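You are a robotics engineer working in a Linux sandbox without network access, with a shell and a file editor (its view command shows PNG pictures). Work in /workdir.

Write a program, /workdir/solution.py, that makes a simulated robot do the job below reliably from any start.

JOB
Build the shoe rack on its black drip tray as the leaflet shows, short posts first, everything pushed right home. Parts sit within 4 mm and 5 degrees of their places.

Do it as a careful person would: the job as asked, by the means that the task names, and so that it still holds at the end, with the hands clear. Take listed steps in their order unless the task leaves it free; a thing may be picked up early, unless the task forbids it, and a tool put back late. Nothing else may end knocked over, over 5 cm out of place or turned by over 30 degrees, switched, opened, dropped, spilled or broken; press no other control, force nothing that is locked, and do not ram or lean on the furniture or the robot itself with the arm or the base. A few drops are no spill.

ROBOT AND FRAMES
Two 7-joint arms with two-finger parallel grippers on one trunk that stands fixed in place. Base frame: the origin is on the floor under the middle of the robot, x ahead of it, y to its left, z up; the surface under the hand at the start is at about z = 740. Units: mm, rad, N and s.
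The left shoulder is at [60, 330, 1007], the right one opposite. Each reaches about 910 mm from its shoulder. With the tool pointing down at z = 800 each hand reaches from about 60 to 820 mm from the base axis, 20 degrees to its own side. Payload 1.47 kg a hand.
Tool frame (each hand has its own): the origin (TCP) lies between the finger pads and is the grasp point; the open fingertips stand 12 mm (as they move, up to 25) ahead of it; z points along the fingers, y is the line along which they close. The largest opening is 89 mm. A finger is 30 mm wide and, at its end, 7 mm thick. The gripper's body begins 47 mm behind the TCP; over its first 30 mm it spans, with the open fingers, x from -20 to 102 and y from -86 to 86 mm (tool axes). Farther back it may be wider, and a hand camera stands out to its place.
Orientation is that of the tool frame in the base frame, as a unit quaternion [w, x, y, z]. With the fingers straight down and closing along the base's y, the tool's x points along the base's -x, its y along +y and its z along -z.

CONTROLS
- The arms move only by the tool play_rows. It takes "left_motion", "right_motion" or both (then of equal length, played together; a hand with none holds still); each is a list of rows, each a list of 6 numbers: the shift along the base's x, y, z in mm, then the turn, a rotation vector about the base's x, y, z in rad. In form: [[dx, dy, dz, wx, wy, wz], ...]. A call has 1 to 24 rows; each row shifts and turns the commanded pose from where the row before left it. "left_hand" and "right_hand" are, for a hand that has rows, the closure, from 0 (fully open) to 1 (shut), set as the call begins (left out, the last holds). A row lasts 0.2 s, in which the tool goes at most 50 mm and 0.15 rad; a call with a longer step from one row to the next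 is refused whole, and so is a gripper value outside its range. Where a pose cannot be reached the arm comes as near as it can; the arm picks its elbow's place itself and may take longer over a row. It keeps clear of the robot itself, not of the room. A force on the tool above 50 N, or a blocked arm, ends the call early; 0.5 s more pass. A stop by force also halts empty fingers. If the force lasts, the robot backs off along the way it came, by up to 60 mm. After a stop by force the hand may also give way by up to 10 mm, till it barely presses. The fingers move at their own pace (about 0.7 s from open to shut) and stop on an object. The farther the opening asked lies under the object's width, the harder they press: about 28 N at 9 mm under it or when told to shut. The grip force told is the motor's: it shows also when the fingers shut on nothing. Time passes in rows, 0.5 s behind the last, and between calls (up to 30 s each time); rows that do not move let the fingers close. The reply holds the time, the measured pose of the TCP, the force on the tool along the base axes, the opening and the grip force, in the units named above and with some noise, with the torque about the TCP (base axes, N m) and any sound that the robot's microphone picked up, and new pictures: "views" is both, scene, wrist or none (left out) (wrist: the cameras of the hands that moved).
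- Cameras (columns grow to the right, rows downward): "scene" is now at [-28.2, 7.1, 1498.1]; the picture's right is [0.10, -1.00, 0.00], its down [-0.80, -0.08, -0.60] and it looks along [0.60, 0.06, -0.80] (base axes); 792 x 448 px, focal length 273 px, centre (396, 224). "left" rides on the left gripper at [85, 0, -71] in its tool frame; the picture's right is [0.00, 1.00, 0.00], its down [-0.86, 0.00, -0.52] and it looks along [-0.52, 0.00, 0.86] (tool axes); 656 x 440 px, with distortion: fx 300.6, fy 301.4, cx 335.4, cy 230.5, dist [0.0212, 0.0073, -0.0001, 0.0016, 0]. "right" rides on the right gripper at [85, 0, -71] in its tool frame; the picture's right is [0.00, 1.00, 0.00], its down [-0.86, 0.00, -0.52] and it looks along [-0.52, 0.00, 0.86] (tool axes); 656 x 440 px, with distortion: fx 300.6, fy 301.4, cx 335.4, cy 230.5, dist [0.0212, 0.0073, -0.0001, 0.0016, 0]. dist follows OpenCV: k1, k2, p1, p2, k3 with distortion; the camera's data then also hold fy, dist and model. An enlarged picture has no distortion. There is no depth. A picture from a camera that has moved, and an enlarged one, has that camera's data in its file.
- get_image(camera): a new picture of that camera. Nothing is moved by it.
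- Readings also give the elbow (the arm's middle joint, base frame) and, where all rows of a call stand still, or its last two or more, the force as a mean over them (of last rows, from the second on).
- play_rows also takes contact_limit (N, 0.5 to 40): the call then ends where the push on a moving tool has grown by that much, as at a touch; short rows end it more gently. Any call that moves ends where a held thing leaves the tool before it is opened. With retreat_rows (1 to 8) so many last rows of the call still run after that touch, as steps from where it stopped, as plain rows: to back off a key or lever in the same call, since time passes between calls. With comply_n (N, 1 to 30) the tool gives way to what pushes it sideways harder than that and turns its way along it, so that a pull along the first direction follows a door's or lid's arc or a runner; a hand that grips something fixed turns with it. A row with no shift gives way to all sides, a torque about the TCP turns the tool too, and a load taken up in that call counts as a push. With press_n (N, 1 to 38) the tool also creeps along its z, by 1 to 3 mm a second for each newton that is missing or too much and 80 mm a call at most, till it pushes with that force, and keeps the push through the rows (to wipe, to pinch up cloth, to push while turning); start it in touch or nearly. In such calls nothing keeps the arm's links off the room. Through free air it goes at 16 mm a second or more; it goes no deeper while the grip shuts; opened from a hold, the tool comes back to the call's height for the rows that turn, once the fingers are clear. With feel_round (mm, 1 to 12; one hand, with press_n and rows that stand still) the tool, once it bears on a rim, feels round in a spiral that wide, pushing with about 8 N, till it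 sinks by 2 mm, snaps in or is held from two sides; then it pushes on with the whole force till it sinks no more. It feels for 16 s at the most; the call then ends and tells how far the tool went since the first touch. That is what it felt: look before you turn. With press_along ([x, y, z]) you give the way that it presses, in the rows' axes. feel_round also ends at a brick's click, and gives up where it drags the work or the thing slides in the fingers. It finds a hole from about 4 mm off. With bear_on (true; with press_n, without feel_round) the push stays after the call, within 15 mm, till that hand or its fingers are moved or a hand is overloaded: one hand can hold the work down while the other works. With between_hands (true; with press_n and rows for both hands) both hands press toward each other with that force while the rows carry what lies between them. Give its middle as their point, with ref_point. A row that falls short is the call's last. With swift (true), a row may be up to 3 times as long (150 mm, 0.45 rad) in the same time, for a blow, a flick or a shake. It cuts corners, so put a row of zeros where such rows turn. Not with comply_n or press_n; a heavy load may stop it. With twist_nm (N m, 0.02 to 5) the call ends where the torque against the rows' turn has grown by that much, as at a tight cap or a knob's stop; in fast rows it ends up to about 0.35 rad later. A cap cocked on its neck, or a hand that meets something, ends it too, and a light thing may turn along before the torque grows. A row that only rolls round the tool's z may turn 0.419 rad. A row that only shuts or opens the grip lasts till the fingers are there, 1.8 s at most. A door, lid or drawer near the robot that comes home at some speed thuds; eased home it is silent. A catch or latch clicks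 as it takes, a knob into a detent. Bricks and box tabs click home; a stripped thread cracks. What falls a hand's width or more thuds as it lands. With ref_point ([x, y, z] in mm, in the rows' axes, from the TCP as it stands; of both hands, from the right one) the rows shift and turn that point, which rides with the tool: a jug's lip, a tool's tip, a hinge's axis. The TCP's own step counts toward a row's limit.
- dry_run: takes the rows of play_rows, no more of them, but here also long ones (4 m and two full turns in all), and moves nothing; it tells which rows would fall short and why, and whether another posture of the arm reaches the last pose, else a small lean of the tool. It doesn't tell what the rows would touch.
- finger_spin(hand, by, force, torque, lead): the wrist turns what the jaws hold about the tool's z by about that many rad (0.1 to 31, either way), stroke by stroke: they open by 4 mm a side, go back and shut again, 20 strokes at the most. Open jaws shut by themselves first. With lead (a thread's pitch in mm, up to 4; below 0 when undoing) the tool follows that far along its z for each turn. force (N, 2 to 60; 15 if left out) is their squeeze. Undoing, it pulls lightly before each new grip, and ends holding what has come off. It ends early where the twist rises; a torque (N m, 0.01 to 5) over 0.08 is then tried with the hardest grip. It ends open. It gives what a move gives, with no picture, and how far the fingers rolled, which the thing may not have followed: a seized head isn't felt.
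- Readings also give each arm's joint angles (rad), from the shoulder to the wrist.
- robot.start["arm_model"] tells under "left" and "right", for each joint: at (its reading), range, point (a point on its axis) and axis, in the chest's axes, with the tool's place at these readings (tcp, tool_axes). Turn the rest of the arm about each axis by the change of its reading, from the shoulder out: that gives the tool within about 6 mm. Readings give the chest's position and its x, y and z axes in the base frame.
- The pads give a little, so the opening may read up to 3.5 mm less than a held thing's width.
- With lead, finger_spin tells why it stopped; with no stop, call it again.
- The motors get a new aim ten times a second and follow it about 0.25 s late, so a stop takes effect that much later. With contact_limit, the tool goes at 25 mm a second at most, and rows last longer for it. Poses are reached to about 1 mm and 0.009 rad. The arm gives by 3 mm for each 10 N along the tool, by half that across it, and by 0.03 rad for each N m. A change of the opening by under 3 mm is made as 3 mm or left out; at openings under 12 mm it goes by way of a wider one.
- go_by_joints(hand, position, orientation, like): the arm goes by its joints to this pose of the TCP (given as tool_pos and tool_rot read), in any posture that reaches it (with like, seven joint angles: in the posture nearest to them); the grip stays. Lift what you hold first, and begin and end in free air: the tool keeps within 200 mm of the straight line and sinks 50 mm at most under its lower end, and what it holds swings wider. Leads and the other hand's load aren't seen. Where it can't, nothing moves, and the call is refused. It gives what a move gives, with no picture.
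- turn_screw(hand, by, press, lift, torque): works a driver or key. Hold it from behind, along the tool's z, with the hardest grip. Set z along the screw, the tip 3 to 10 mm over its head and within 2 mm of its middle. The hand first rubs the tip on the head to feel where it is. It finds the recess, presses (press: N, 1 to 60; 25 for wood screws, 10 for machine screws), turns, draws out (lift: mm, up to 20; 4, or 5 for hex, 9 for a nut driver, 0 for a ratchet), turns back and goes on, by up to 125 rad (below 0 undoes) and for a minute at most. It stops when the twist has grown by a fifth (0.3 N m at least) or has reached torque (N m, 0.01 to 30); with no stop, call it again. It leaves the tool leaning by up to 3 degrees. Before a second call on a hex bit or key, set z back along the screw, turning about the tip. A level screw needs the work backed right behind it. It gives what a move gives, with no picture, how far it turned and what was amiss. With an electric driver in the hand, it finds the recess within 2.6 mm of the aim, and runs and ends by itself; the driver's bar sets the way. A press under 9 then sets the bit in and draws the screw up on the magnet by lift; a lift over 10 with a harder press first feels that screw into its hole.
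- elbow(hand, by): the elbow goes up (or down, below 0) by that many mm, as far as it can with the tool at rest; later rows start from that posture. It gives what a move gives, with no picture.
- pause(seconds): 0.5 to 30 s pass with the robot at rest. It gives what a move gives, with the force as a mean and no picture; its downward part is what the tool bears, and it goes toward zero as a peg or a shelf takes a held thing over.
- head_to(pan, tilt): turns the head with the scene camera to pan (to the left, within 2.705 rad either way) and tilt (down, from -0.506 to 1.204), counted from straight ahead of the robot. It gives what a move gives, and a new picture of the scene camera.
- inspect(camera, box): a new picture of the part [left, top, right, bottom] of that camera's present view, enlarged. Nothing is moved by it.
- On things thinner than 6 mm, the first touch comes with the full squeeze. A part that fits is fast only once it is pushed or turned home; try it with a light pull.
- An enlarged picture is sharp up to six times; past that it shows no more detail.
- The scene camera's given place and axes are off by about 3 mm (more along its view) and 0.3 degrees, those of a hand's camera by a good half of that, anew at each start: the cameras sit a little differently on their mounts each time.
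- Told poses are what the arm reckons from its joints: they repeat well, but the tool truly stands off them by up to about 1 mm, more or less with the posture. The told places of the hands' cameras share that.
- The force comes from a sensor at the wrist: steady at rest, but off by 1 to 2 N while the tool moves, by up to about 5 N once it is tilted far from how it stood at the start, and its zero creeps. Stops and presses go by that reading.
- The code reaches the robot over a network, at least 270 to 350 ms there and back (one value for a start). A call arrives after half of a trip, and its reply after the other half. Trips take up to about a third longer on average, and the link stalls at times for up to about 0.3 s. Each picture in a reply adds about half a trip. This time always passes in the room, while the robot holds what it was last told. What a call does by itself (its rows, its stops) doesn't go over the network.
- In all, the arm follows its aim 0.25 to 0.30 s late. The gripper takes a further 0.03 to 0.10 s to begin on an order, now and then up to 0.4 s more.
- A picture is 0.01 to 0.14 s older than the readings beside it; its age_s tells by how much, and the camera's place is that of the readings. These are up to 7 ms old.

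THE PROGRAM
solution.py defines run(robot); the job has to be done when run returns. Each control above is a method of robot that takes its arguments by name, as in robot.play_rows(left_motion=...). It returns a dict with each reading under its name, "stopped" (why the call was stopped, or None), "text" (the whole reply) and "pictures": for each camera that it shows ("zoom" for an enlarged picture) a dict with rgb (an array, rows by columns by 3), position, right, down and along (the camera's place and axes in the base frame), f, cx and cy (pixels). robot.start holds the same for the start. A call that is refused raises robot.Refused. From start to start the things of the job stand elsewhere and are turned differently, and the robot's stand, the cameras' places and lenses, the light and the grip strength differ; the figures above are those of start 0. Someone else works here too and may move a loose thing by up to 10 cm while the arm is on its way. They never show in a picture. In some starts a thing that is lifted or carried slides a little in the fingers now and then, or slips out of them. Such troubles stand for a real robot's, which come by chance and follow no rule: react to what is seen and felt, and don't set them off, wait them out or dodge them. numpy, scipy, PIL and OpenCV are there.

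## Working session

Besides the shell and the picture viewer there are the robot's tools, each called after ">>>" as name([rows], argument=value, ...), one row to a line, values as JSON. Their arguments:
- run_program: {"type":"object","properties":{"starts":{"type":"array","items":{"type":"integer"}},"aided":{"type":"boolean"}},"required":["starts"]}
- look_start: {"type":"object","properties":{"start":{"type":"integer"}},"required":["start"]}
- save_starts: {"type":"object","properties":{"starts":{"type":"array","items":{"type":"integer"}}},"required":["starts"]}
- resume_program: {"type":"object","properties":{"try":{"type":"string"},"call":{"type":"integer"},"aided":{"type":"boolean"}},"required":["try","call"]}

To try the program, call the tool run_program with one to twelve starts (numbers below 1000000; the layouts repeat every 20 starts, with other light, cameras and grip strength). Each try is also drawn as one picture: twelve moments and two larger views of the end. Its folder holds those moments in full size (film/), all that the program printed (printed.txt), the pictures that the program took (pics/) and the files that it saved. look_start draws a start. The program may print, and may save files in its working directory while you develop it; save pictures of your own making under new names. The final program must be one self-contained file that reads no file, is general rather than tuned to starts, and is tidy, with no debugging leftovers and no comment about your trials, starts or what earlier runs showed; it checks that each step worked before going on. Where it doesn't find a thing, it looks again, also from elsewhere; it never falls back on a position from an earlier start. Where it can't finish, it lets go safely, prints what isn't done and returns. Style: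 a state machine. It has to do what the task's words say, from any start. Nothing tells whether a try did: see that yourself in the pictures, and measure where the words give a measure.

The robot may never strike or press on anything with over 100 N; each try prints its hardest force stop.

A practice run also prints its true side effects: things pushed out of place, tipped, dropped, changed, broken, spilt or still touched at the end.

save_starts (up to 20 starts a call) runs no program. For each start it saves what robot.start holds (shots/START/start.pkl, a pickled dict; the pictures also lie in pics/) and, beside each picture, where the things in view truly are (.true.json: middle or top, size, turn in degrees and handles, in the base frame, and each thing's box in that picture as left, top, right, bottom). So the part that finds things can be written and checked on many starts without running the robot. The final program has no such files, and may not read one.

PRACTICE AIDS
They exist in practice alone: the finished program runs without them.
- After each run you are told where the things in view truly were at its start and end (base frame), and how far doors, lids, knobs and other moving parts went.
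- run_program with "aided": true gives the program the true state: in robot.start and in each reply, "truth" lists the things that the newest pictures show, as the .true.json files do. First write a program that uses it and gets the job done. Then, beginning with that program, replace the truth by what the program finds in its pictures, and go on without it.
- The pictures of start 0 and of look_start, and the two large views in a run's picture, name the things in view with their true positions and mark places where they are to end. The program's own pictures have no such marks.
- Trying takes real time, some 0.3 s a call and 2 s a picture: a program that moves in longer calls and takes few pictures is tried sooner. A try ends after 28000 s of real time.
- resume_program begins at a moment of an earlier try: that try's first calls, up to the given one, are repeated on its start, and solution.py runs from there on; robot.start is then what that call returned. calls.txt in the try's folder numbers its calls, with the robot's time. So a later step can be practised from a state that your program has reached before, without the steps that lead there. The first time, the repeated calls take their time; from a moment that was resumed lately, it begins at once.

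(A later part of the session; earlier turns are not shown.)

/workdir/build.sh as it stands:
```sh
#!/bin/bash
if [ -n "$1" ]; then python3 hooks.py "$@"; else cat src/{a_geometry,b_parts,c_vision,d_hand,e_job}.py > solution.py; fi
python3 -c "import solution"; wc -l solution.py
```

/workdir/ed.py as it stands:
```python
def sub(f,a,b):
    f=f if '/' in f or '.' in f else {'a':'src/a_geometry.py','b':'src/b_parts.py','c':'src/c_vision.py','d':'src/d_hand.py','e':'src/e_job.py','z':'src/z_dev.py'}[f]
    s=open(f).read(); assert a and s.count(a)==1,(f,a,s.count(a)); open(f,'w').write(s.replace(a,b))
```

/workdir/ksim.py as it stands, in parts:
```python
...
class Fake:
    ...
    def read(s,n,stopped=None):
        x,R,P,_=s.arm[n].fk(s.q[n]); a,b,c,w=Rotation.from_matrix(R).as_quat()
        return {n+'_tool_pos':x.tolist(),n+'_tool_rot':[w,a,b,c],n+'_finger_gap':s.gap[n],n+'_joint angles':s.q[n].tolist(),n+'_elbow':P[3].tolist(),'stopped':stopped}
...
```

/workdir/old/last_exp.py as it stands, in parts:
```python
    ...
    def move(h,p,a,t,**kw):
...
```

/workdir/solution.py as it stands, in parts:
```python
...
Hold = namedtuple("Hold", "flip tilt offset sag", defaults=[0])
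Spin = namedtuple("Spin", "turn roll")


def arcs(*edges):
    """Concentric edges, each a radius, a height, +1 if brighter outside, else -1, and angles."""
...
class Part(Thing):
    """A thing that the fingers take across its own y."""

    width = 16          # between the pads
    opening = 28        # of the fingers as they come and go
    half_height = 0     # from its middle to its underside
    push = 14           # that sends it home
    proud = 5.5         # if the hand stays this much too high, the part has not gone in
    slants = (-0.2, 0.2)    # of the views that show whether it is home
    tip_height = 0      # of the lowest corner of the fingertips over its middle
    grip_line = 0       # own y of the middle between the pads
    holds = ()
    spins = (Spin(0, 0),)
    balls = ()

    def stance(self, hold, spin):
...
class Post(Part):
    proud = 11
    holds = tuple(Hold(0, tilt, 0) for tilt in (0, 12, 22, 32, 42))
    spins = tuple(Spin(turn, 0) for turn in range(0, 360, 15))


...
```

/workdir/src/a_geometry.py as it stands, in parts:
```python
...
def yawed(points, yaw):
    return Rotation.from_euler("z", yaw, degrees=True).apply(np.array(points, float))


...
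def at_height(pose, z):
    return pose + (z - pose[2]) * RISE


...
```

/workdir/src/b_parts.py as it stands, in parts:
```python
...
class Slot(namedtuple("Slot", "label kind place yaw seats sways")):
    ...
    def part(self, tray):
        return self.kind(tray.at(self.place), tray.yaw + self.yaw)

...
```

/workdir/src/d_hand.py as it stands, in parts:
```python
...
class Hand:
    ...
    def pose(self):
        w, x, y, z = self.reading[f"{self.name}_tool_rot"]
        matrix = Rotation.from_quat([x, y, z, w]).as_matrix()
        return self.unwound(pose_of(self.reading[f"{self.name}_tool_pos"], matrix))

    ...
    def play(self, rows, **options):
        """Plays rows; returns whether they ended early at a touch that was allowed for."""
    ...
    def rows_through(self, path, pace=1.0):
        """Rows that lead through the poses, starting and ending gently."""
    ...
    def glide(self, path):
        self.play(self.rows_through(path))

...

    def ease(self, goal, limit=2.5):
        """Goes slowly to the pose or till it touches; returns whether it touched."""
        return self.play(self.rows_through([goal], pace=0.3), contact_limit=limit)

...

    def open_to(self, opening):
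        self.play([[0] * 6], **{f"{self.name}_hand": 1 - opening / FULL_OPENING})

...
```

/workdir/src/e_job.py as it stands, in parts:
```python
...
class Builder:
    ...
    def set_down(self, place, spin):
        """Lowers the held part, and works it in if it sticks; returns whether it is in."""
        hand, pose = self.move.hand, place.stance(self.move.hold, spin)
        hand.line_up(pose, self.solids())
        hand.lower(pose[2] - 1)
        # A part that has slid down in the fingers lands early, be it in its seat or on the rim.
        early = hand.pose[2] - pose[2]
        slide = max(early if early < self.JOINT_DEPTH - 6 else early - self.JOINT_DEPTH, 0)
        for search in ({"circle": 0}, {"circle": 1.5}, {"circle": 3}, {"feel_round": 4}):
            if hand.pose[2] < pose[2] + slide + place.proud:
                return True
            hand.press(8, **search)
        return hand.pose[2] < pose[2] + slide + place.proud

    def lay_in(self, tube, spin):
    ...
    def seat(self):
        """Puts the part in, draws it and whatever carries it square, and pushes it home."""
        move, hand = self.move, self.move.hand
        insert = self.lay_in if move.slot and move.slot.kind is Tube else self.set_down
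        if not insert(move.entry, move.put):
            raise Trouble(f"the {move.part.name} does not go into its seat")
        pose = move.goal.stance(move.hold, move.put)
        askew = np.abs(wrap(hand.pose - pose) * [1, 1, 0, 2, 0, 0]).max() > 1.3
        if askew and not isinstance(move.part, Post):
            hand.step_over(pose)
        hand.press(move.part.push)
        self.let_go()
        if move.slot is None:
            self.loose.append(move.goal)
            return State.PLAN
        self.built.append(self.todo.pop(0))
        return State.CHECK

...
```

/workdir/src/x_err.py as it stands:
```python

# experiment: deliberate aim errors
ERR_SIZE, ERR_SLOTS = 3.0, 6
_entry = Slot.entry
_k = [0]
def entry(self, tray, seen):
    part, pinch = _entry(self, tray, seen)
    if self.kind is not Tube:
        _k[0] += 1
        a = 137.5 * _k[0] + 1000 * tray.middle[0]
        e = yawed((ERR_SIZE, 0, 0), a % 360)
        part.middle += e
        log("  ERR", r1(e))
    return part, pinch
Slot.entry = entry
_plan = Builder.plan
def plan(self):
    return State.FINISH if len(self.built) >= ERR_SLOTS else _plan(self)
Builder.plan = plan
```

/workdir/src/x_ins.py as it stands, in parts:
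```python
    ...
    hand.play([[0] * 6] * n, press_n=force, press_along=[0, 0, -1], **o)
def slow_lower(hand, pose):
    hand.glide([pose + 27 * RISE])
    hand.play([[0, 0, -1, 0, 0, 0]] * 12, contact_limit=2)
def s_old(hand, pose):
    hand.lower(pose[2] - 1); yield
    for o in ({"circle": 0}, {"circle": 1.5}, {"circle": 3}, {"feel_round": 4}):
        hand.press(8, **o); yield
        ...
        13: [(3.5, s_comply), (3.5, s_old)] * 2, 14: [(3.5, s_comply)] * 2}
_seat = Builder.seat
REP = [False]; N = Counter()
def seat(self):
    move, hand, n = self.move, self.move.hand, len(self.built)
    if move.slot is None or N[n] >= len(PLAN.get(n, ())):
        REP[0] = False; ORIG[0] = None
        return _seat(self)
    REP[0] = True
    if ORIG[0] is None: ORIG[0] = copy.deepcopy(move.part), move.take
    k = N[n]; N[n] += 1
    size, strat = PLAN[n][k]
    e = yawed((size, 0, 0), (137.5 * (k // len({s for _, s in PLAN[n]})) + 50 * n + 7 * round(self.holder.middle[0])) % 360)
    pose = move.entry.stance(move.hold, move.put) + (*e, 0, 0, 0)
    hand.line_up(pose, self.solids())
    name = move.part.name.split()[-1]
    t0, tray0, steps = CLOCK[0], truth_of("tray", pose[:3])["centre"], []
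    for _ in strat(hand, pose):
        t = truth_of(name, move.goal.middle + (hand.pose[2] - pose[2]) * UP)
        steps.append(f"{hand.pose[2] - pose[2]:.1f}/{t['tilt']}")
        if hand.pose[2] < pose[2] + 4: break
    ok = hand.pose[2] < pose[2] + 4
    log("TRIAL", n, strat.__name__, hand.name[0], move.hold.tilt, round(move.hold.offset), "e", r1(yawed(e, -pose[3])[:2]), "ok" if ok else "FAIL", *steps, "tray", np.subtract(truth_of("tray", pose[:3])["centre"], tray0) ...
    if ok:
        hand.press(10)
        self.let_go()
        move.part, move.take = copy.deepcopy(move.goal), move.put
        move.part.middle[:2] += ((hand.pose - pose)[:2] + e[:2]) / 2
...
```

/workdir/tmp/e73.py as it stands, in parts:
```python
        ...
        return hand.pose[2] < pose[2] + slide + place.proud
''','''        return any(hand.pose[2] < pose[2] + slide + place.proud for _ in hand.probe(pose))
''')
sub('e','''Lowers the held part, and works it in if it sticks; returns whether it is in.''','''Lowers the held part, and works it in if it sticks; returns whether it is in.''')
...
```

>>> run_program(starts=[1001,607,1014], aided=true)

```text
start 1001: the program ran to its end; ended at 1861 s after 1044 calls; force stops 0; side effects: none; picture: runs/033_start1001/film.png
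truly, at the start (base frame, mm): rack drip tray middle [535.0, 3.0, 754.0], turned -96.0 degrees; short post middle [317.0, 125.0, 775.0], turned -86.0 degrees; short post middle [320.0, 80.0, 775.0], turned -86.0 degrees; short post middle [323.0, 36.0, 775.0], turned -86.0 degrees; short post middle [326.0, -8.0, 775.0], turned -86.0 degrees; side rail middle [489.0, 248.0, 762.0], turned -85.0 degrees; side rail middle [482.0, 309.0, 762.0], turned -90.0 degrees; shelf tube middle [458.0, -265.0, 760.0], turned 1.0 degrees; shelf tube middle [459.0, -308.0, 760.0], turned 1.0 degrees; shelf tube middle [459.0, -351.0, 760.0], turned 1.0 degrees; long post middle [305.0, 302.0, 815.0], turned -86.0 degrees; long post middle [308.0, 258.0, 815.0], turned -86.0 degrees; long post middle [311.0, 214.0, 815.0], turned -86.0 degrees; long post middle [314.0, 169.0, 815.0], turned -86.0 degrees; side rail middle [457.0, 392.0, 762.0], turned -92.0 degrees; side rail middle [519.0, 459.0, 762.0], turned 87.0 degrees
truly, at the end (base frame, mm): rack drip tray middle [537.0, 6.0, 754.0], turned -97.0 degrees; short post middle [459.0, 176.0, 779.0], turned 156.0 degrees; short post middle [421.0, -141.0, 779.0], turned -117.0 degrees; side rail middle [519.0, -147.0, 816.0], turned 83.0 degrees; side rail middle [556.0, 158.0, 970.0], turned -97.0 degrees; shelf tube middle [458.0, -262.0, 760.0], turned 1.0 degrees; shelf tube middle [458.0, -305.0, 760.0], turned 1.0 degrees; shelf tube middle [459.0, -348.0, 760.0], turned 1.0 degrees; long post middle [654.0, 152.0, 893.0], turned -24.0 degrees; long post middle [459.0, 175.0, 893.0], turned -19.0 degrees; long post middle [421.0, -140.0, 893.0], turned -119.0 degrees; side rail middle [556.0, 160.0, 816.0], turned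 -97.0 degrees; side rail middle [519.0, -146.0, 970.0], turned 83.0 degrees; shelf tube middle [478.0, 14.0, 820.0], turned 83.0 degrees; shelf tube middle [537.0, 7.0, 820.0], turned 83.0 degrees; shelf tube middle [597.0, 0.0, 820.0], turned 83.0 degrees
clock 1860.8 calls 1044

start 607: the program ran to its end; ended at 311 s after 154 calls; force stops 0; side effects: none; picture: runs/033_start607/film.png
truly, at the start (base frame, mm): rack drip tray middle [658.0, 167.0, 754.0], turned -96.0 degrees; short post middle [437.0, 159.0, 775.0], turned -98.0 degrees; short post middle [431.0, 115.0, 775.0], turned -98.0 degrees; short post middle [424.0, 71.0, 775.0], turned -98.0 degrees; short post middle [418.0, 27.0, 775.0], turned -98.0 degrees; side rail middle [625.0, 399.0, 762.0], turned -87.0 degrees; side rail middle [669.0, 462.0, 762.0], turned -89.0 degrees; shelf tube middle [658.0, -115.0, 760.0], turned -6.0 degrees; shelf tube middle [654.0, -158.0, 760.0], turned -6.0 degrees; shelf tube middle [650.0, -200.0, 760.0], turned -6.0 degrees; long post middle [463.0, 335.0, 815.0], turned -98.0 degrees; long post middle [456.0, 291.0, 815.0], turned -98.0 degrees; long post middle [450.0, 247.0, 815.0], turned -98.0 degrees; long post middle [443.0, 203.0, 815.0], turned -98.0 degrees; side rail middle [684.0, 566.0, 762.0], turned -79.0 degrees; side rail middle [502.0, 706.0, 762.0], turned 86.0 degrees
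truly, at the end (base frame, mm): rack drip tray middle [658.0, 168.0, 754.0], turned -96.0 degrees; short post middle [437.0, 159.0, 775.0], turned -98.0 degrees; short post middle [431.0, 115.0, 775.0], turned -98.0 degrees; short post middle [425.0, 45.0, 772.0], turned 176.0 degrees; short post middle [739.0, -1.0, 779.0], turned -119.0 degrees; side rail middle [625.0, 399.0, 762.0], turned -87.0 degrees; side rail middle [669.0, 462.0, 762.0], turned -89.0 degrees; shelf tube middle [658.0, -115.0, 760.0], turned -6.0 degrees; shelf tube middle [654.0, -158.0, 760.0], turned -6.0 degrees; shelf tube middle [650.0, -200.0, 760.0], turned -6.0 degrees; long post middle [463.0, 335.0, 815.0], turned -98.0 degrees; long post middle [456.0, 291.0, 815.0], turned -98.0 degrees; long post middle [450.0, 247.0, 815.0], turned -98.0 degrees; long post middle [443.0, 203.0, 815.0], turned -98.0 degrees; side rail middle [684.0, 566.0, 762.0], turned -79.0 degrees; side rail middle [502.0, 706.0, 762.0], turned 86.0 degrees
fetch: nothing is to be seen where expected at [425.  72. 810.]
clock 310.3 calls 154

start 1014: the program ran to its end; ended at 1442 s after 722 calls; force stops 0; side effects: none; picture: runs/033_start1014/film.png
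truly, at the start (base frame, mm): rack drip tray middle [551.0, 53.0, 754.0], turned -92.0 degrees; short post middle [346.0, 23.0, 775.0], turned -96.0 degrees; short post middle [342.0, -22.0, 775.0], turned -96.0 degrees; short post middle [337.0, -66.0, 775.0], turned -96.0 degrees; short post middle [333.0, -110.0, 775.0], turned -96.0 degrees; side rail middle [575.0, 291.0, 762.0], turned -95.0 degrees; side rail middle [518.0, 362.0, 762.0], turned -92.0 degrees; shelf tube middle [503.0, -201.0, 760.0], turned 10.0 degrees; shelf tube middle [510.0, -244.0, 760.0], turned 10.0 degrees; shelf tube middle [518.0, -286.0, 760.0], turned 10.0 degrees; long post middle [364.0, 200.0, 815.0], turned -96.0 degrees; long post middle [359.0, 155.0, 815.0], turned -96.0 degrees; long post middle [355.0, 111.0, 815.0], turned -96.0 degrees; long post middle [350.0, 67.0, 815.0], turned -96.0 degrees; side rail middle [493.0, 432.0, 762.0], turned -94.0 degrees; side rail middle [594.0, 553.0, 762.0], turned -116.0 degrees
truly, at the end (base frame, mm): rack drip tray middle [553.0, 55.0, 754.0], turned -93.0 degrees; short post middle [462.0, 219.0, 779.0], turned -143.0 degrees; short post middle [644.0, -110.0, 779.0], turned -144.0 degrees; short post middle [448.0, -101.0, 779.0], turned -155.0 degrees; side rail middle [560.0, 209.0, 816.0], turned -93.0 degrees; side rail middle [546.0, -100.0, 816.0], turned 88.0 degrees; shelf tube middle [502.0, -200.0, 760.0], turned 10.0 degrees; shelf tube middle [510.0, -242.0, 760.0], turned 10.0 degrees; shelf tube middle [518.0, -285.0, 760.0], turned 10.0 degrees; long post middle [366.0, 202.0, 815.0], turned -96.0 degrees; long post middle [362.0, 134.0, 825.0], turned -86.0 degrees; long post middle [352.0, 107.0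, 815.0], turned -95.0 degrees; long post middle [644.0, -108.0, 893.0], turned -128.0 degrees; side rail middle [493.0, 432.0, 762.0], turned -94.0 degrees; side rail middle [594.0, 553.0, 762.0], turned -116.0 degrees; shelf tube middle [493.0, 57.0, 820.0], turned 87.0 degrees
fetch: nothing is to be seen where expected at [361. 159. 890.]
clock 1441.4 calls 722
```

```bash
cd /workdir; grep -h -E "TRIAL|TROUBLE" runs/033*/log.txt | sort -s -k2,2n -k3,3 | cut -c7-170
```

```text
BLE nothing is to be seen where expected at [361. 159. 890.]
BLE nothing is to be seen where expected at [425.  72. 810.]
1 s_comply l 12 0 e [-3.7, -1.0] ok 21.3/0 6.5/3 2.1/2 tray [0 0] went [1.8, -0.5] [ 0  1 -1] #125
1 s_comply l 12 0 e [3.4, -1.7] ok 20.8/0 0.8/1 tray [0 0] went [-2.1, -0.1] [0 0 0] #143
1 s_comply l 12 1 e [-1.4, 3.5] FAIL 22.2/1 19.5/2 19.5/2 19.5/2 14.4/9 13.7/10 13.2/11 tray [0 0] went [-4.7, -7.3] [ 0 -2 -3] #167
1 s_comply l 12 1 e [-1.4, -3.5] ok 19.4/1 -0.3/0 tray [0 0] went [1.4, 1.0] [0 0 0] #191
1 s_comply l 22 -1 e [1.4, 3.5] FAIL 19.3/4 16.3/4 16.3/4 16.1/4 15.0/11 13.7/11 13.9/12 tray [-1  0] went [-3.9, -13.4] [ 0 -2  0] #127
1 s_comply l 22 0 e [-3.4, -1.7] ok 21.8/0 -0.1/0 tray [0 0] went [2.1, 0.1] [0 0 0] #153
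1 s_comply l 22 0 e [3.7, -1.0] ok 23.2/1 20.4/0 0.2/0 tray [0 0] went [-4.2, -1.2] [0 0 0] #173
1 s_comply l 22 -1 e [-2.0, 3.2] FAIL 20.8/3 17.0/4 16.8/4 16.8/4 13.9/12 13.8/11 13.8/11 tray [-1  0] went [-4.2, -7.2] [0 0 0] #196
1 s_comply l 22 0 e [2.6, -2.7] ok 24.0/1 21.1/1 1.0/0 tray [-1 -1] went [-4.3, 0.5] [0 0 0] #120
1 s_comply l 22 0 e [-0.1, 3.8] FAIL 19.6/3 17.5/3 17.2/3 17.2/3 14.8/16 14.7/15 14.6/15 tray [0 0] went [-1.9, -4.0] [1 1 0] #143
4 s_comply l 25 0 e [0.8, -2.6] ok 15.9/0 0.3/0 tray [0 0] went [-0.9, 0.6] [0 0 0] #296
4 s_comply l 25 1 e [1.2, 2.4] ok 0.8/1 tray [0 0] went [-1.1, -1.0] [0 0 0] #338
4 s_comply l 0 0 e [2.7, -0.3] ok 0.1/0 tray [0 0] went [0.0, 0.2] [0 0 0] #300
4 s_comply l 0 -1 e [-1.8, 2.0] ok 0.3/0 tray [0 0] went [1.2, 0.2] [0 0 0] #345
4 s_old l 25 1 e [0.8, -2.6] ok 2.2/1 tray [0 0] went [0.3, 0.5] [0 0 0] #317
4 s_old l 25 1 e [1.2, 2.4] ok 18.8/1 4.2/3 -0.5/1 tray [0 0] went [0.2, -1.5] [ 0  1 -1] #361
4 s_old l 0 0 e [2.7, -0.3] ok 0.4/1 tray [0 0] went [-1.0, 0.1] [0 0 0] #323
4 s_old l 0 -1 e [-1.8, 2.0] ok 16.0/0 0.3/0 tray [0 0] went [0.4, 0.2] [0 0 0] #367
5 s_comply l 12 -1 e [3.2, -1.4] ok 17.0/0 0.6/0 tray [0 0] went [-1.5, -0.8] [0 0 0] #419
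5 s_comply l 12 -1 e [-1.4, 3.2] ok 19.0/1 13.3/4 12.4/4 11.7/5 -1.3/0 tray [-1  1] went [0.5, -3.5] [0 4 0] #468
5 s_comply l 12 0 e [-2.5, -2.4] ok 0.4/0 tray [0 0] went [1.1, -0.1] [0 0 0] #418
5 s_comply l 12 -2 e [3.5, 0.1] ok 17.3/1 0.8/1 tray [0 0] went [-1.4, -0.7] [0 0 0] #458
5 s_old l 12 -1 e [3.2, -1.4] ok 16.9/1 0.3/0 tray [1 0] went [-0.2, -0.8] [0 0 0] #442
5 s_old l 12 -3 e [-1.4, 3.2] FAIL 20.3/0 19.9/0 19.9/0 17.9/1 11.9/5 tray [0 0] went [2.4, -2.6] [-1 -1  0] #493
5 s_old l 12 -1 e [-2.5, -2.4] ok 20.7/0 0.7/0 tray [0 0] went [1.2, 0.1] [0 0 0] #438
5 s_old l 12 -2 e [3.5, 0.1] ok 17.0/0 -0.2/0 tray [1 0] went [-0.2, -1.3] [0 0 0] #480
10 s_comply l 32 0 e [-0.8, -3.4] ok 0.6/0 tray [0 0] went [0.1, -0.2] [0 0 0] #688
10 s_comply l 32 1 e [2.9, 2.0] ok 20.3/1 19.5/2 19.5/2 19.5/2 -0.1/2 tray [0 0] went [0.2, 0.8] [ 0  0 -2] #710
10 s_comply l 32 1 e [-3.5, 0.5] FAIL 20.2/1 19.7/1 19.6/1 19.5/1 18.8/2 19.0/2 19.0/2 tray [0 0] went [2.1, 1.1] [0 0 0] #733
10 s_comply l 22 0 e [-2.2, 2.7] ok -0.7/1 tray [0 0] went [-0.2, -1.2] [0 0 0] #667
10 s_comply l 22 1 e [-0.2, -3.5] ok 0.5/0 tray [0 0] went [0.9, -0.3] [0 0 0] #684
10 s_comply l 22 1 e [2.5, 2.5] FAIL 20.5/0 20.0/1 20.0/1 20.0/1 19.5/1 19.5/1 19.5/1 tray [0 0] went [1.9, 1.0] [0 0 0] #707
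13 s_comply l 25 0 e [3.4, 1.0] ok 0.5/0 tray [0 0] went [0.2, -0.6] [0 0 0] #841
13 s_comply l 25 0 e [-3.1, 1.5] ok 19.2/1 12.3/4 12.2/5 12.0/5 0.9/0 tray [0 0] went [7.3, -0.7] [0 1 0] #886
13 s_old l 25 0 e [3.4, 1.0] ok 18.7/1 -0.1/0 tray [0 0] went [-0.3, -0.5] [0 0 0] #862
13 s_old l 25 1 e [-3.2, 1.5] ok 0.7/1 tray [0 0] went [-0.1, -0.6] [0 0 0] #907
14 s_comply l 25 0 e [1.4, 3.2] FAIL 20.7/0 20.3/0 20.3/0 20.3/0 20.5/0 20.5/0 20.5/0 tray [0 0] went [2.2, 0.2] [0 0 0] #977
14 s_comply l 25 0 e [-3.2, -1.4] ok -0.2/0 tray [0 0] went [-0.5, -0.2] [0 0 0] #1011
```

```bash
cd /workdir && cat > tmp/e74.py <<'EOF'
from ed import sub
sub('e','''        hand.lower(pose[2] - 1)
        # A part''','''        hand.land(pose)
        # A part''')
sub('e','''        for search in ({"circle": 0}, {"circle": 1.5}, {"circle": 3}, {"feel_round": 4}):
            if hand.pose[2] < pose[2] + slide + place.proud:
                return True
            hand.press(8, **search)
        return hand.pose[2] < pose[2] + slide + place.proud
''','''        return any(hand.pose[2] < pose[2] + slide + place.proud for _ in hand.probe(pose))
''')
sub('e','''            hand.step_over(pose)
''','''            hand.step_over(pose, hand.pose[2] + 3)
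''')
s=open('src/d_hand.py').read()
a=s.index('    def ease(self'); b=s.index('    def open_to(self')
s=s[:a]+'''    def ease(self, goal, limit=2.5, pace=0.3):
        """Goes slowly to the pose or till it touches; returns whether it touched."""
        return self.play(self.rows_through([goal], pace), contact_limit=limit)

    def lower(self, z, limit=2.5, pace=0.3):
        return self.ease(at_height(self.pose, z), limit, pace)

    def land(self, goal):
        """Lowers the held part, so slowly at the end that a rim does not knock it askew."""
        if self.pose[2] < goal[2] + 35 or not self.lower(goal[2] + 30):
            self.lower(goal[2] - 1, pace=0.04)

    def step_over(self, goal, z):
        """Lifts the held part to this height, shifts it to the goal and lowers it there."""
        self.glide([at_height(self.pose, z)])
        self.glide([at_height(goal, z)])
        self.land(goal)

    def press(self, force, rows=3, **options):
        self.play([[0] * 6] * rows, press_n=force, press_along=[0, 0, -1], **options)

    def probe(self, goal):
        """Lets the seat guide the held part in, here and round about; yields before each push.

        A part dragged over the rim would only swing in the fingers, so it is set down anew.
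        """
        above = self.pose[2] + 5
        for way in (None, 0, 180, 90, 270):
            if way is not None:
                self.step_over(goal + (*yawed((4, 0, 0), way), 0, 0, 0), above)
            for _ in range(4):
                yield
                height = self.pose[2]
                self.press(8, 10, comply_n=1)
                if self.pose[2] > height - 1:
                    break
        yield

'''+s[b:]
open('src/d_hand.py','w').write(s)
s=open('src/x_ins.py').read()
a=s.index('def slow_lower'); b=s.index('_seat = Builder.seat')
s=s[:a]+'''def s_new(hand, pose):
    hand.land(pose)
    yield from hand.probe(pose)
PLAN = {1: [(4.5, s_new)] * 4, 2: [(3.8, s_new)] * 3, 4: [(4.5, s_new)] * 3, 5: [(3.5, s_new)] * 3, 10: [(4.5, s_new)] * 3,
        13: [(4.5, s_new)] * 3, 14: [(3.5, s_new)] * 2}
'''+s[b:]
s=s.replace('''    if ORIG[0] is None: ORIG[0] = copy.deepcopy(move.part), move.take''','''    if ORIG[0] is None or self.move.part.middle[2] == ORIG[0][0].middle[2]: ORIG[0] = copy.deepcopy(move.part), move.take''')
s=s.replace('''steps.append(f"{hand.pose[2] - pose[2]:.1f}/{t['tilt']}")''','''steps.append(f"{hand.pose[2] - pose[2]:.0f}/{t['tilt']}")''')
open('src/x_ins.py','w').write(s)
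EOF
python3 -c "exec(open('tmp/e74.py').read())" && ./build.sh z_dev x_ins
```

```text
1711 solution.py
```

>>> run_program(starts=[1001,607,1014], aided=true)

```text
start 1001: the program ran to its end; ended at 625 s after 342 calls; force stops 0; side effects: none; picture: runs/034_start1001/film.png
truly, at the start (base frame, mm): rack drip tray middle [535.0, 3.0, 754.0], turned -96.0 degrees; short post middle [317.0, 125.0, 775.0], turned -86.0 degrees; short post middle [320.0, 80.0, 775.0], turned -86.0 degrees; short post middle [323.0, 36.0, 775.0], turned -86.0 degrees; short post middle [326.0, -8.0, 775.0], turned -86.0 degrees; side rail middle [489.0, 248.0, 762.0], turned -85.0 degrees; side rail middle [482.0, 309.0, 762.0], turned -90.0 degrees; shelf tube middle [458.0, -265.0, 760.0], turned 1.0 degrees; shelf tube middle [459.0, -308.0, 760.0], turned 1.0 degrees; shelf tube middle [459.0, -351.0, 760.0], turned 1.0 degrees; long post middle [305.0, 302.0, 815.0], turned -86.0 degrees; long post middle [308.0, 258.0, 815.0], turned -86.0 degrees; long post middle [311.0, 214.0, 815.0], turned -86.0 degrees; long post middle [314.0, 169.0, 815.0], turned -86.0 degrees; side rail middle [457.0, 392.0, 762.0], turned -92.0 degrees; side rail middle [519.0, 459.0, 762.0], turned 87.0 degrees
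truly, at the end (base frame, mm): rack drip tray middle [537.0, 5.0, 754.0], turned -97.0 degrees; short post middle [317.0, 126.0, 775.0], turned -86.0 degrees; short post middle [653.0, 152.0, 779.0], turned -104.0 degrees; short post middle [324.0, 64.0, 772.0], turned 1.0 degrees; short post middle [615.0, -165.0, 779.0], turned -123.0 degrees; side rail middle [489.0, 248.0, 762.0], turned -85.0 degrees; side rail middle [482.0, 309.0, 762.0], turned -90.0 degrees; shelf tube middle [458.0, -265.0, 760.0], turned 1.0 degrees; shelf tube middle [459.0, -308.0, 760.0], turned 1.0 degrees; shelf tube middle [459.0, -351.0, 760.0], turned 1.0 degrees; long post middle [305.0, 303.0, 815.0], turned -86.0 degrees; long post middle [308.0, 259.0, 815.0], turned -86.0 degrees; long post middle [311.0, 214.0, 815.0], turned -86.0 degrees; long post middle [314.0, 170.0, 815.0], turned -86.0 degrees; side rail middle [457.0, 392.0, 762.0], turned -92.0 degrees; side rail middle [519.0, 459.0, 762.0], turned 87.0 degrees
fetch: nothing is to be seen where expected at [324.  38. 810.]
clock 624.5 calls 342

start 607: the program ran to its end; ended at 606 s after 319 calls; force stops 0; side effects: none; picture: runs/034_start607/film.png
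truly, at the start (base frame, mm): rack drip tray middle [658.0, 167.0, 754.0], turned -96.0 degrees; short post middle [437.0, 159.0, 775.0], turned -98.0 degrees; short post middle [431.0, 115.0, 775.0], turned -98.0 degrees; short post middle [424.0, 71.0, 775.0], turned -98.0 degrees; short post middle [418.0, 27.0, 775.0], turned -98.0 degrees; side rail middle [625.0, 399.0, 762.0], turned -87.0 degrees; side rail middle [669.0, 462.0, 762.0], turned -89.0 degrees; shelf tube middle [658.0, -115.0, 760.0], turned -6.0 degrees; shelf tube middle [654.0, -158.0, 760.0], turned -6.0 degrees; shelf tube middle [650.0, -200.0, 760.0], turned -6.0 degrees; long post middle [463.0, 335.0, 815.0], turned -98.0 degrees; long post middle [456.0, 291.0, 815.0], turned -98.0 degrees; long post middle [450.0, 247.0, 815.0], turned -98.0 degrees; long post middle [443.0, 203.0, 815.0], turned -98.0 degrees; side rail middle [684.0, 566.0, 762.0], turned -79.0 degrees; side rail middle [502.0, 706.0, 762.0], turned 86.0 degrees
truly, at the end (base frame, mm): rack drip tray middle [661.0, 171.0, 754.0], turned -96.0 degrees; short post middle [437.0, 159.0, 775.0], turned -98.0 degrees; short post middle [521.0, 105.0, 758.0], turned -108.0 degrees; short post middle [776.0, 320.0, 779.0], turned -53.0 degrees; short post middle [741.0, 2.0, 779.0], turned -116.0 degrees; side rail middle [625.0, 399.0, 762.0], turned -87.0 degrees; side rail middle [669.0, 462.0, 762.0], turned -89.0 degrees; shelf tube middle [658.0, -115.0, 760.0], turned -6.0 degrees; shelf tube middle [654.0, -158.0, 760.0], turned -6.0 degrees; shelf tube middle [650.0, -200.0, 760.0], turned -6.0 degrees; long post middle [443.0, 203.0, 815.0], turned -98.0 degrees; side rail middle [684.0, 566.0, 762.0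], turned -79.0 degrees; side rail middle [502.0, 706.0, 762.0], turned 86.0 degrees; shelf tube middle [646.0, -243.0, 760.0], turned -6.0 degrees; shelf tube middle [642.0, -286.0, 760.0], turned -6.0 degrees; shelf tube middle [638.0, -329.0, 760.0], turned -6.0 degrees
fetch: nothing is to be seen where expected at [431. 116. 810.]
clock 605.6 calls 319

start 1014: the program ran to its end; ended at 439 s after 223 calls; force stops 0; side effects: none; picture: runs/034_start1014/film.png
truly, at the start (base frame, mm): rack drip tray middle [551.0, 53.0, 754.0], turned -92.0 degrees; short post middle [346.0, 23.0, 775.0], turned -96.0 degrees; short post middle [342.0, -22.0, 775.0], turned -96.0 degrees; short post middle [337.0, -66.0, 775.0], turned -96.0 degrees; short post middle [333.0, -110.0, 775.0], turned -96.0 degrees; side rail middle [575.0, 291.0, 762.0], turned -95.0 degrees; side rail middle [518.0, 362.0, 762.0], turned -92.0 degrees; shelf tube middle [503.0, -201.0, 760.0], turned 10.0 degrees; shelf tube middle [510.0, -244.0, 760.0], turned 10.0 degrees; shelf tube middle [518.0, -286.0, 760.0], turned 10.0 degrees; long post middle [364.0, 200.0, 815.0], turned -96.0 degrees; long post middle [359.0, 155.0, 815.0], turned -96.0 degrees; long post middle [355.0, 111.0, 815.0], turned -96.0 degrees; long post middle [350.0, 67.0, 815.0], turned -96.0 degrees; side rail middle [493.0, 432.0, 762.0], turned -94.0 degrees; side rail middle [594.0, 553.0, 762.0], turned -116.0 degrees
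truly, at the end (base frame, mm): rack drip tray middle [550.0, 54.0, 754.0], turned -92.0 degrees; short post middle [346.0, 24.0, 775.0], turned -96.0 degrees; short post middle [392.0, -69.0, 748.0], turned -145.0 degrees; short post middle [642.0, -109.0, 779.0], turned -142.0 degrees; short post middle [334.0, -109.0, 775.0], turned -96.0 degrees; side rail middle [575.0, 291.0, 762.0], turned -95.0 degrees; side rail middle [518.0, 362.0, 762.0], turned -92.0 degrees; shelf tube middle [503.0, -201.0, 760.0], turned 10.0 degrees; shelf tube middle [510.0, -244.0, 760.0], turned 10.0 degrees; shelf tube middle [518.0, -286.0, 760.0], turned 10.0 degrees; long post middle [364.0, 201.0, 815.0], turned -96.0 degrees; long post middle [359.0, 156.0, 815.0], turned -96.0 degrees; long post middle [355.0, 112.0, 815.0], turned -96.0 degrees; long post middle [351.0, 68.0, 815.0], turned -96.0 degrees; side rail middle [493.0, 432.0, 762.0], turned -94.0 degrees; side rail middle [594.0, 553.0, 762.0], turned -116.0 degrees
fetch: nothing is to be seen where expected at [344. -19. 810.]
clock 438.6 calls 223
```

```bash
cd /workdir; grep -h -E "TRIAL|TROUBLE" runs/034*/log.txt | sort -s -k2,2n -k3,3 | sed 's/s_new //; s/ went .*#/ #/' | cut -c7-190
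```

```text
BLE nothing is to be seen where expected at [324.  38. 810.]
BLE nothing is to be seen where expected at [344. -19. 810.]
BLE nothing is to be seen where expected at [431. 116. 810.]
1 l 12 1 e [-4.3, -1.2] ok 22/0 5/3 0/2 tray [-1  0] #128
1 l 12 1 e [4.0, -2.0] ok 23/2 15/2 4/2 tray [0 0] #148
1 l 12 2 e [-1.6, 4.2] FAIL 23/1 21/1 21/1 19/1 18/4 17/7 15/8 17/8 17/8 tray [0 0] #186
1 l 12 3 e [-1.6, -4.2] ok 21/1 2/1 tray [-1  0] #229
1 l 22 0 e [1.6, 4.2] FAIL 23/0 21/0 22/1 20/2 21/3 18/5 21/5 18/6 18/6 9/6 8/6 tray [0 0] #144
1 l 22 0 e [-4.0, -2.0] FAIL 22/2 19/4 22/5 22/7 22/7 19/9 20/11 tray [0 0] #191
1 l 22 0 e [3.1, -3.2] ok 24/0 22/1 5/1 1/0 tray [0 0] #121
1 l 22 0 e [-0.1, 4.5] FAIL 23/1 21/1 22/2 19/2 22/3 18/4 21/5 18/5 18/6 8/5 5/4 5/4 tray [0 0] #162
1 l 22 0 e [-3.0, -3.4] ok 22/0 6/1 1/0 tray [0 0] #202
1 l 22 0 e [4.5, 0.5] ok 23/1 21/3 6/3 -1/2 tray [0 0] #223
2 r 22 0 e [-3.0, 2.4] ok 23/0 16/1 0/0 tray [0 0] #275
2 r 22 0 e [0.6, -3.8] FAIL 21/3 21/6 20/7 19/9 19/8 16/9 9/9 19/9 19/9 tray [0 0] #313
2 l 22 1 e [3.7, -0.7] ok 26/0 17/1 2/1 tray [0 0] #267
2 l 22 1 e [-2.3, 3.1] FAIL 22/2 19/3 22/3 19/3 18/6 14/8 12/12 10/13 11/13 11/13 tray [ 2 -2] #306
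```

```bash
cd /workdir && cp old/src_029/{a_geometry,b_parts,c_vision,d_hand,e_job}.py src/ && cat > tmp/e75.py <<'EOF'
from ed import sub
sub('e','''        for search in ({"circle": 0}, {"circle": 1.5}, {"circle": 3}, {"feel_round": 4}):
            if hand.pose[2] < pose[2] + slide + place.proud:
                return True
            hand.press(8, **search)
''','''        for search in place.searches:
            if hand.pose[2] < pose[2] + slide + place.proud:
                return True
            hand.press(8, **search)
''')
s=open('src/d_hand.py').read()
a=s.index('    def press(self'); b=s.index('    def open_to(self')
s=s[:a]+'''    def press(self, force, **options):
        self.play([[0] * 6] * 10, press_n=force, press_along=[0, 0, -1], **options)

'''+s[b:]
open('src/d_hand.py','w').write(s)
sub('b','''Spin = namedtuple("Spin", "turn roll")
''','''Spin = namedtuple("Spin", "turn roll")
# Ways to push a part in: giving way to the seat's bevel, or feeling round for it.
GIVING_WAY, FEELING_ROUND = {"comply_n": 1}, {"feel_round": 4}
''')
sub('b','''    push = 14           # that sends it home
''','''    searches = (GIVING_WAY,) * 3 + (FEELING_ROUND, GIVING_WAY)
    push = 14           # that sends it home
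''')
sub('b','''    proud = 11
''','''    searches = (GIVING_WAY,) * 4    # dragged over a rim, it would only swing in the fingers
    proud = 8
''')
s=open('src/x_err.py').read().replace('3.0, 6','1.8, 99')
open('src/x_err.py','w').write(s)
EOF
python3 -c "exec(open('tmp/e75.py').read())" && ./build.sh && cp solution.py old/solution_035_clean.py && cp -r src old/src_035 && ./build.sh z_dev x_err && diff old/solution_028.py old/solution_035_clean.py | grep -c '^[<>]'
```

```text
1467 solution.py
1658 solution.py
61
```

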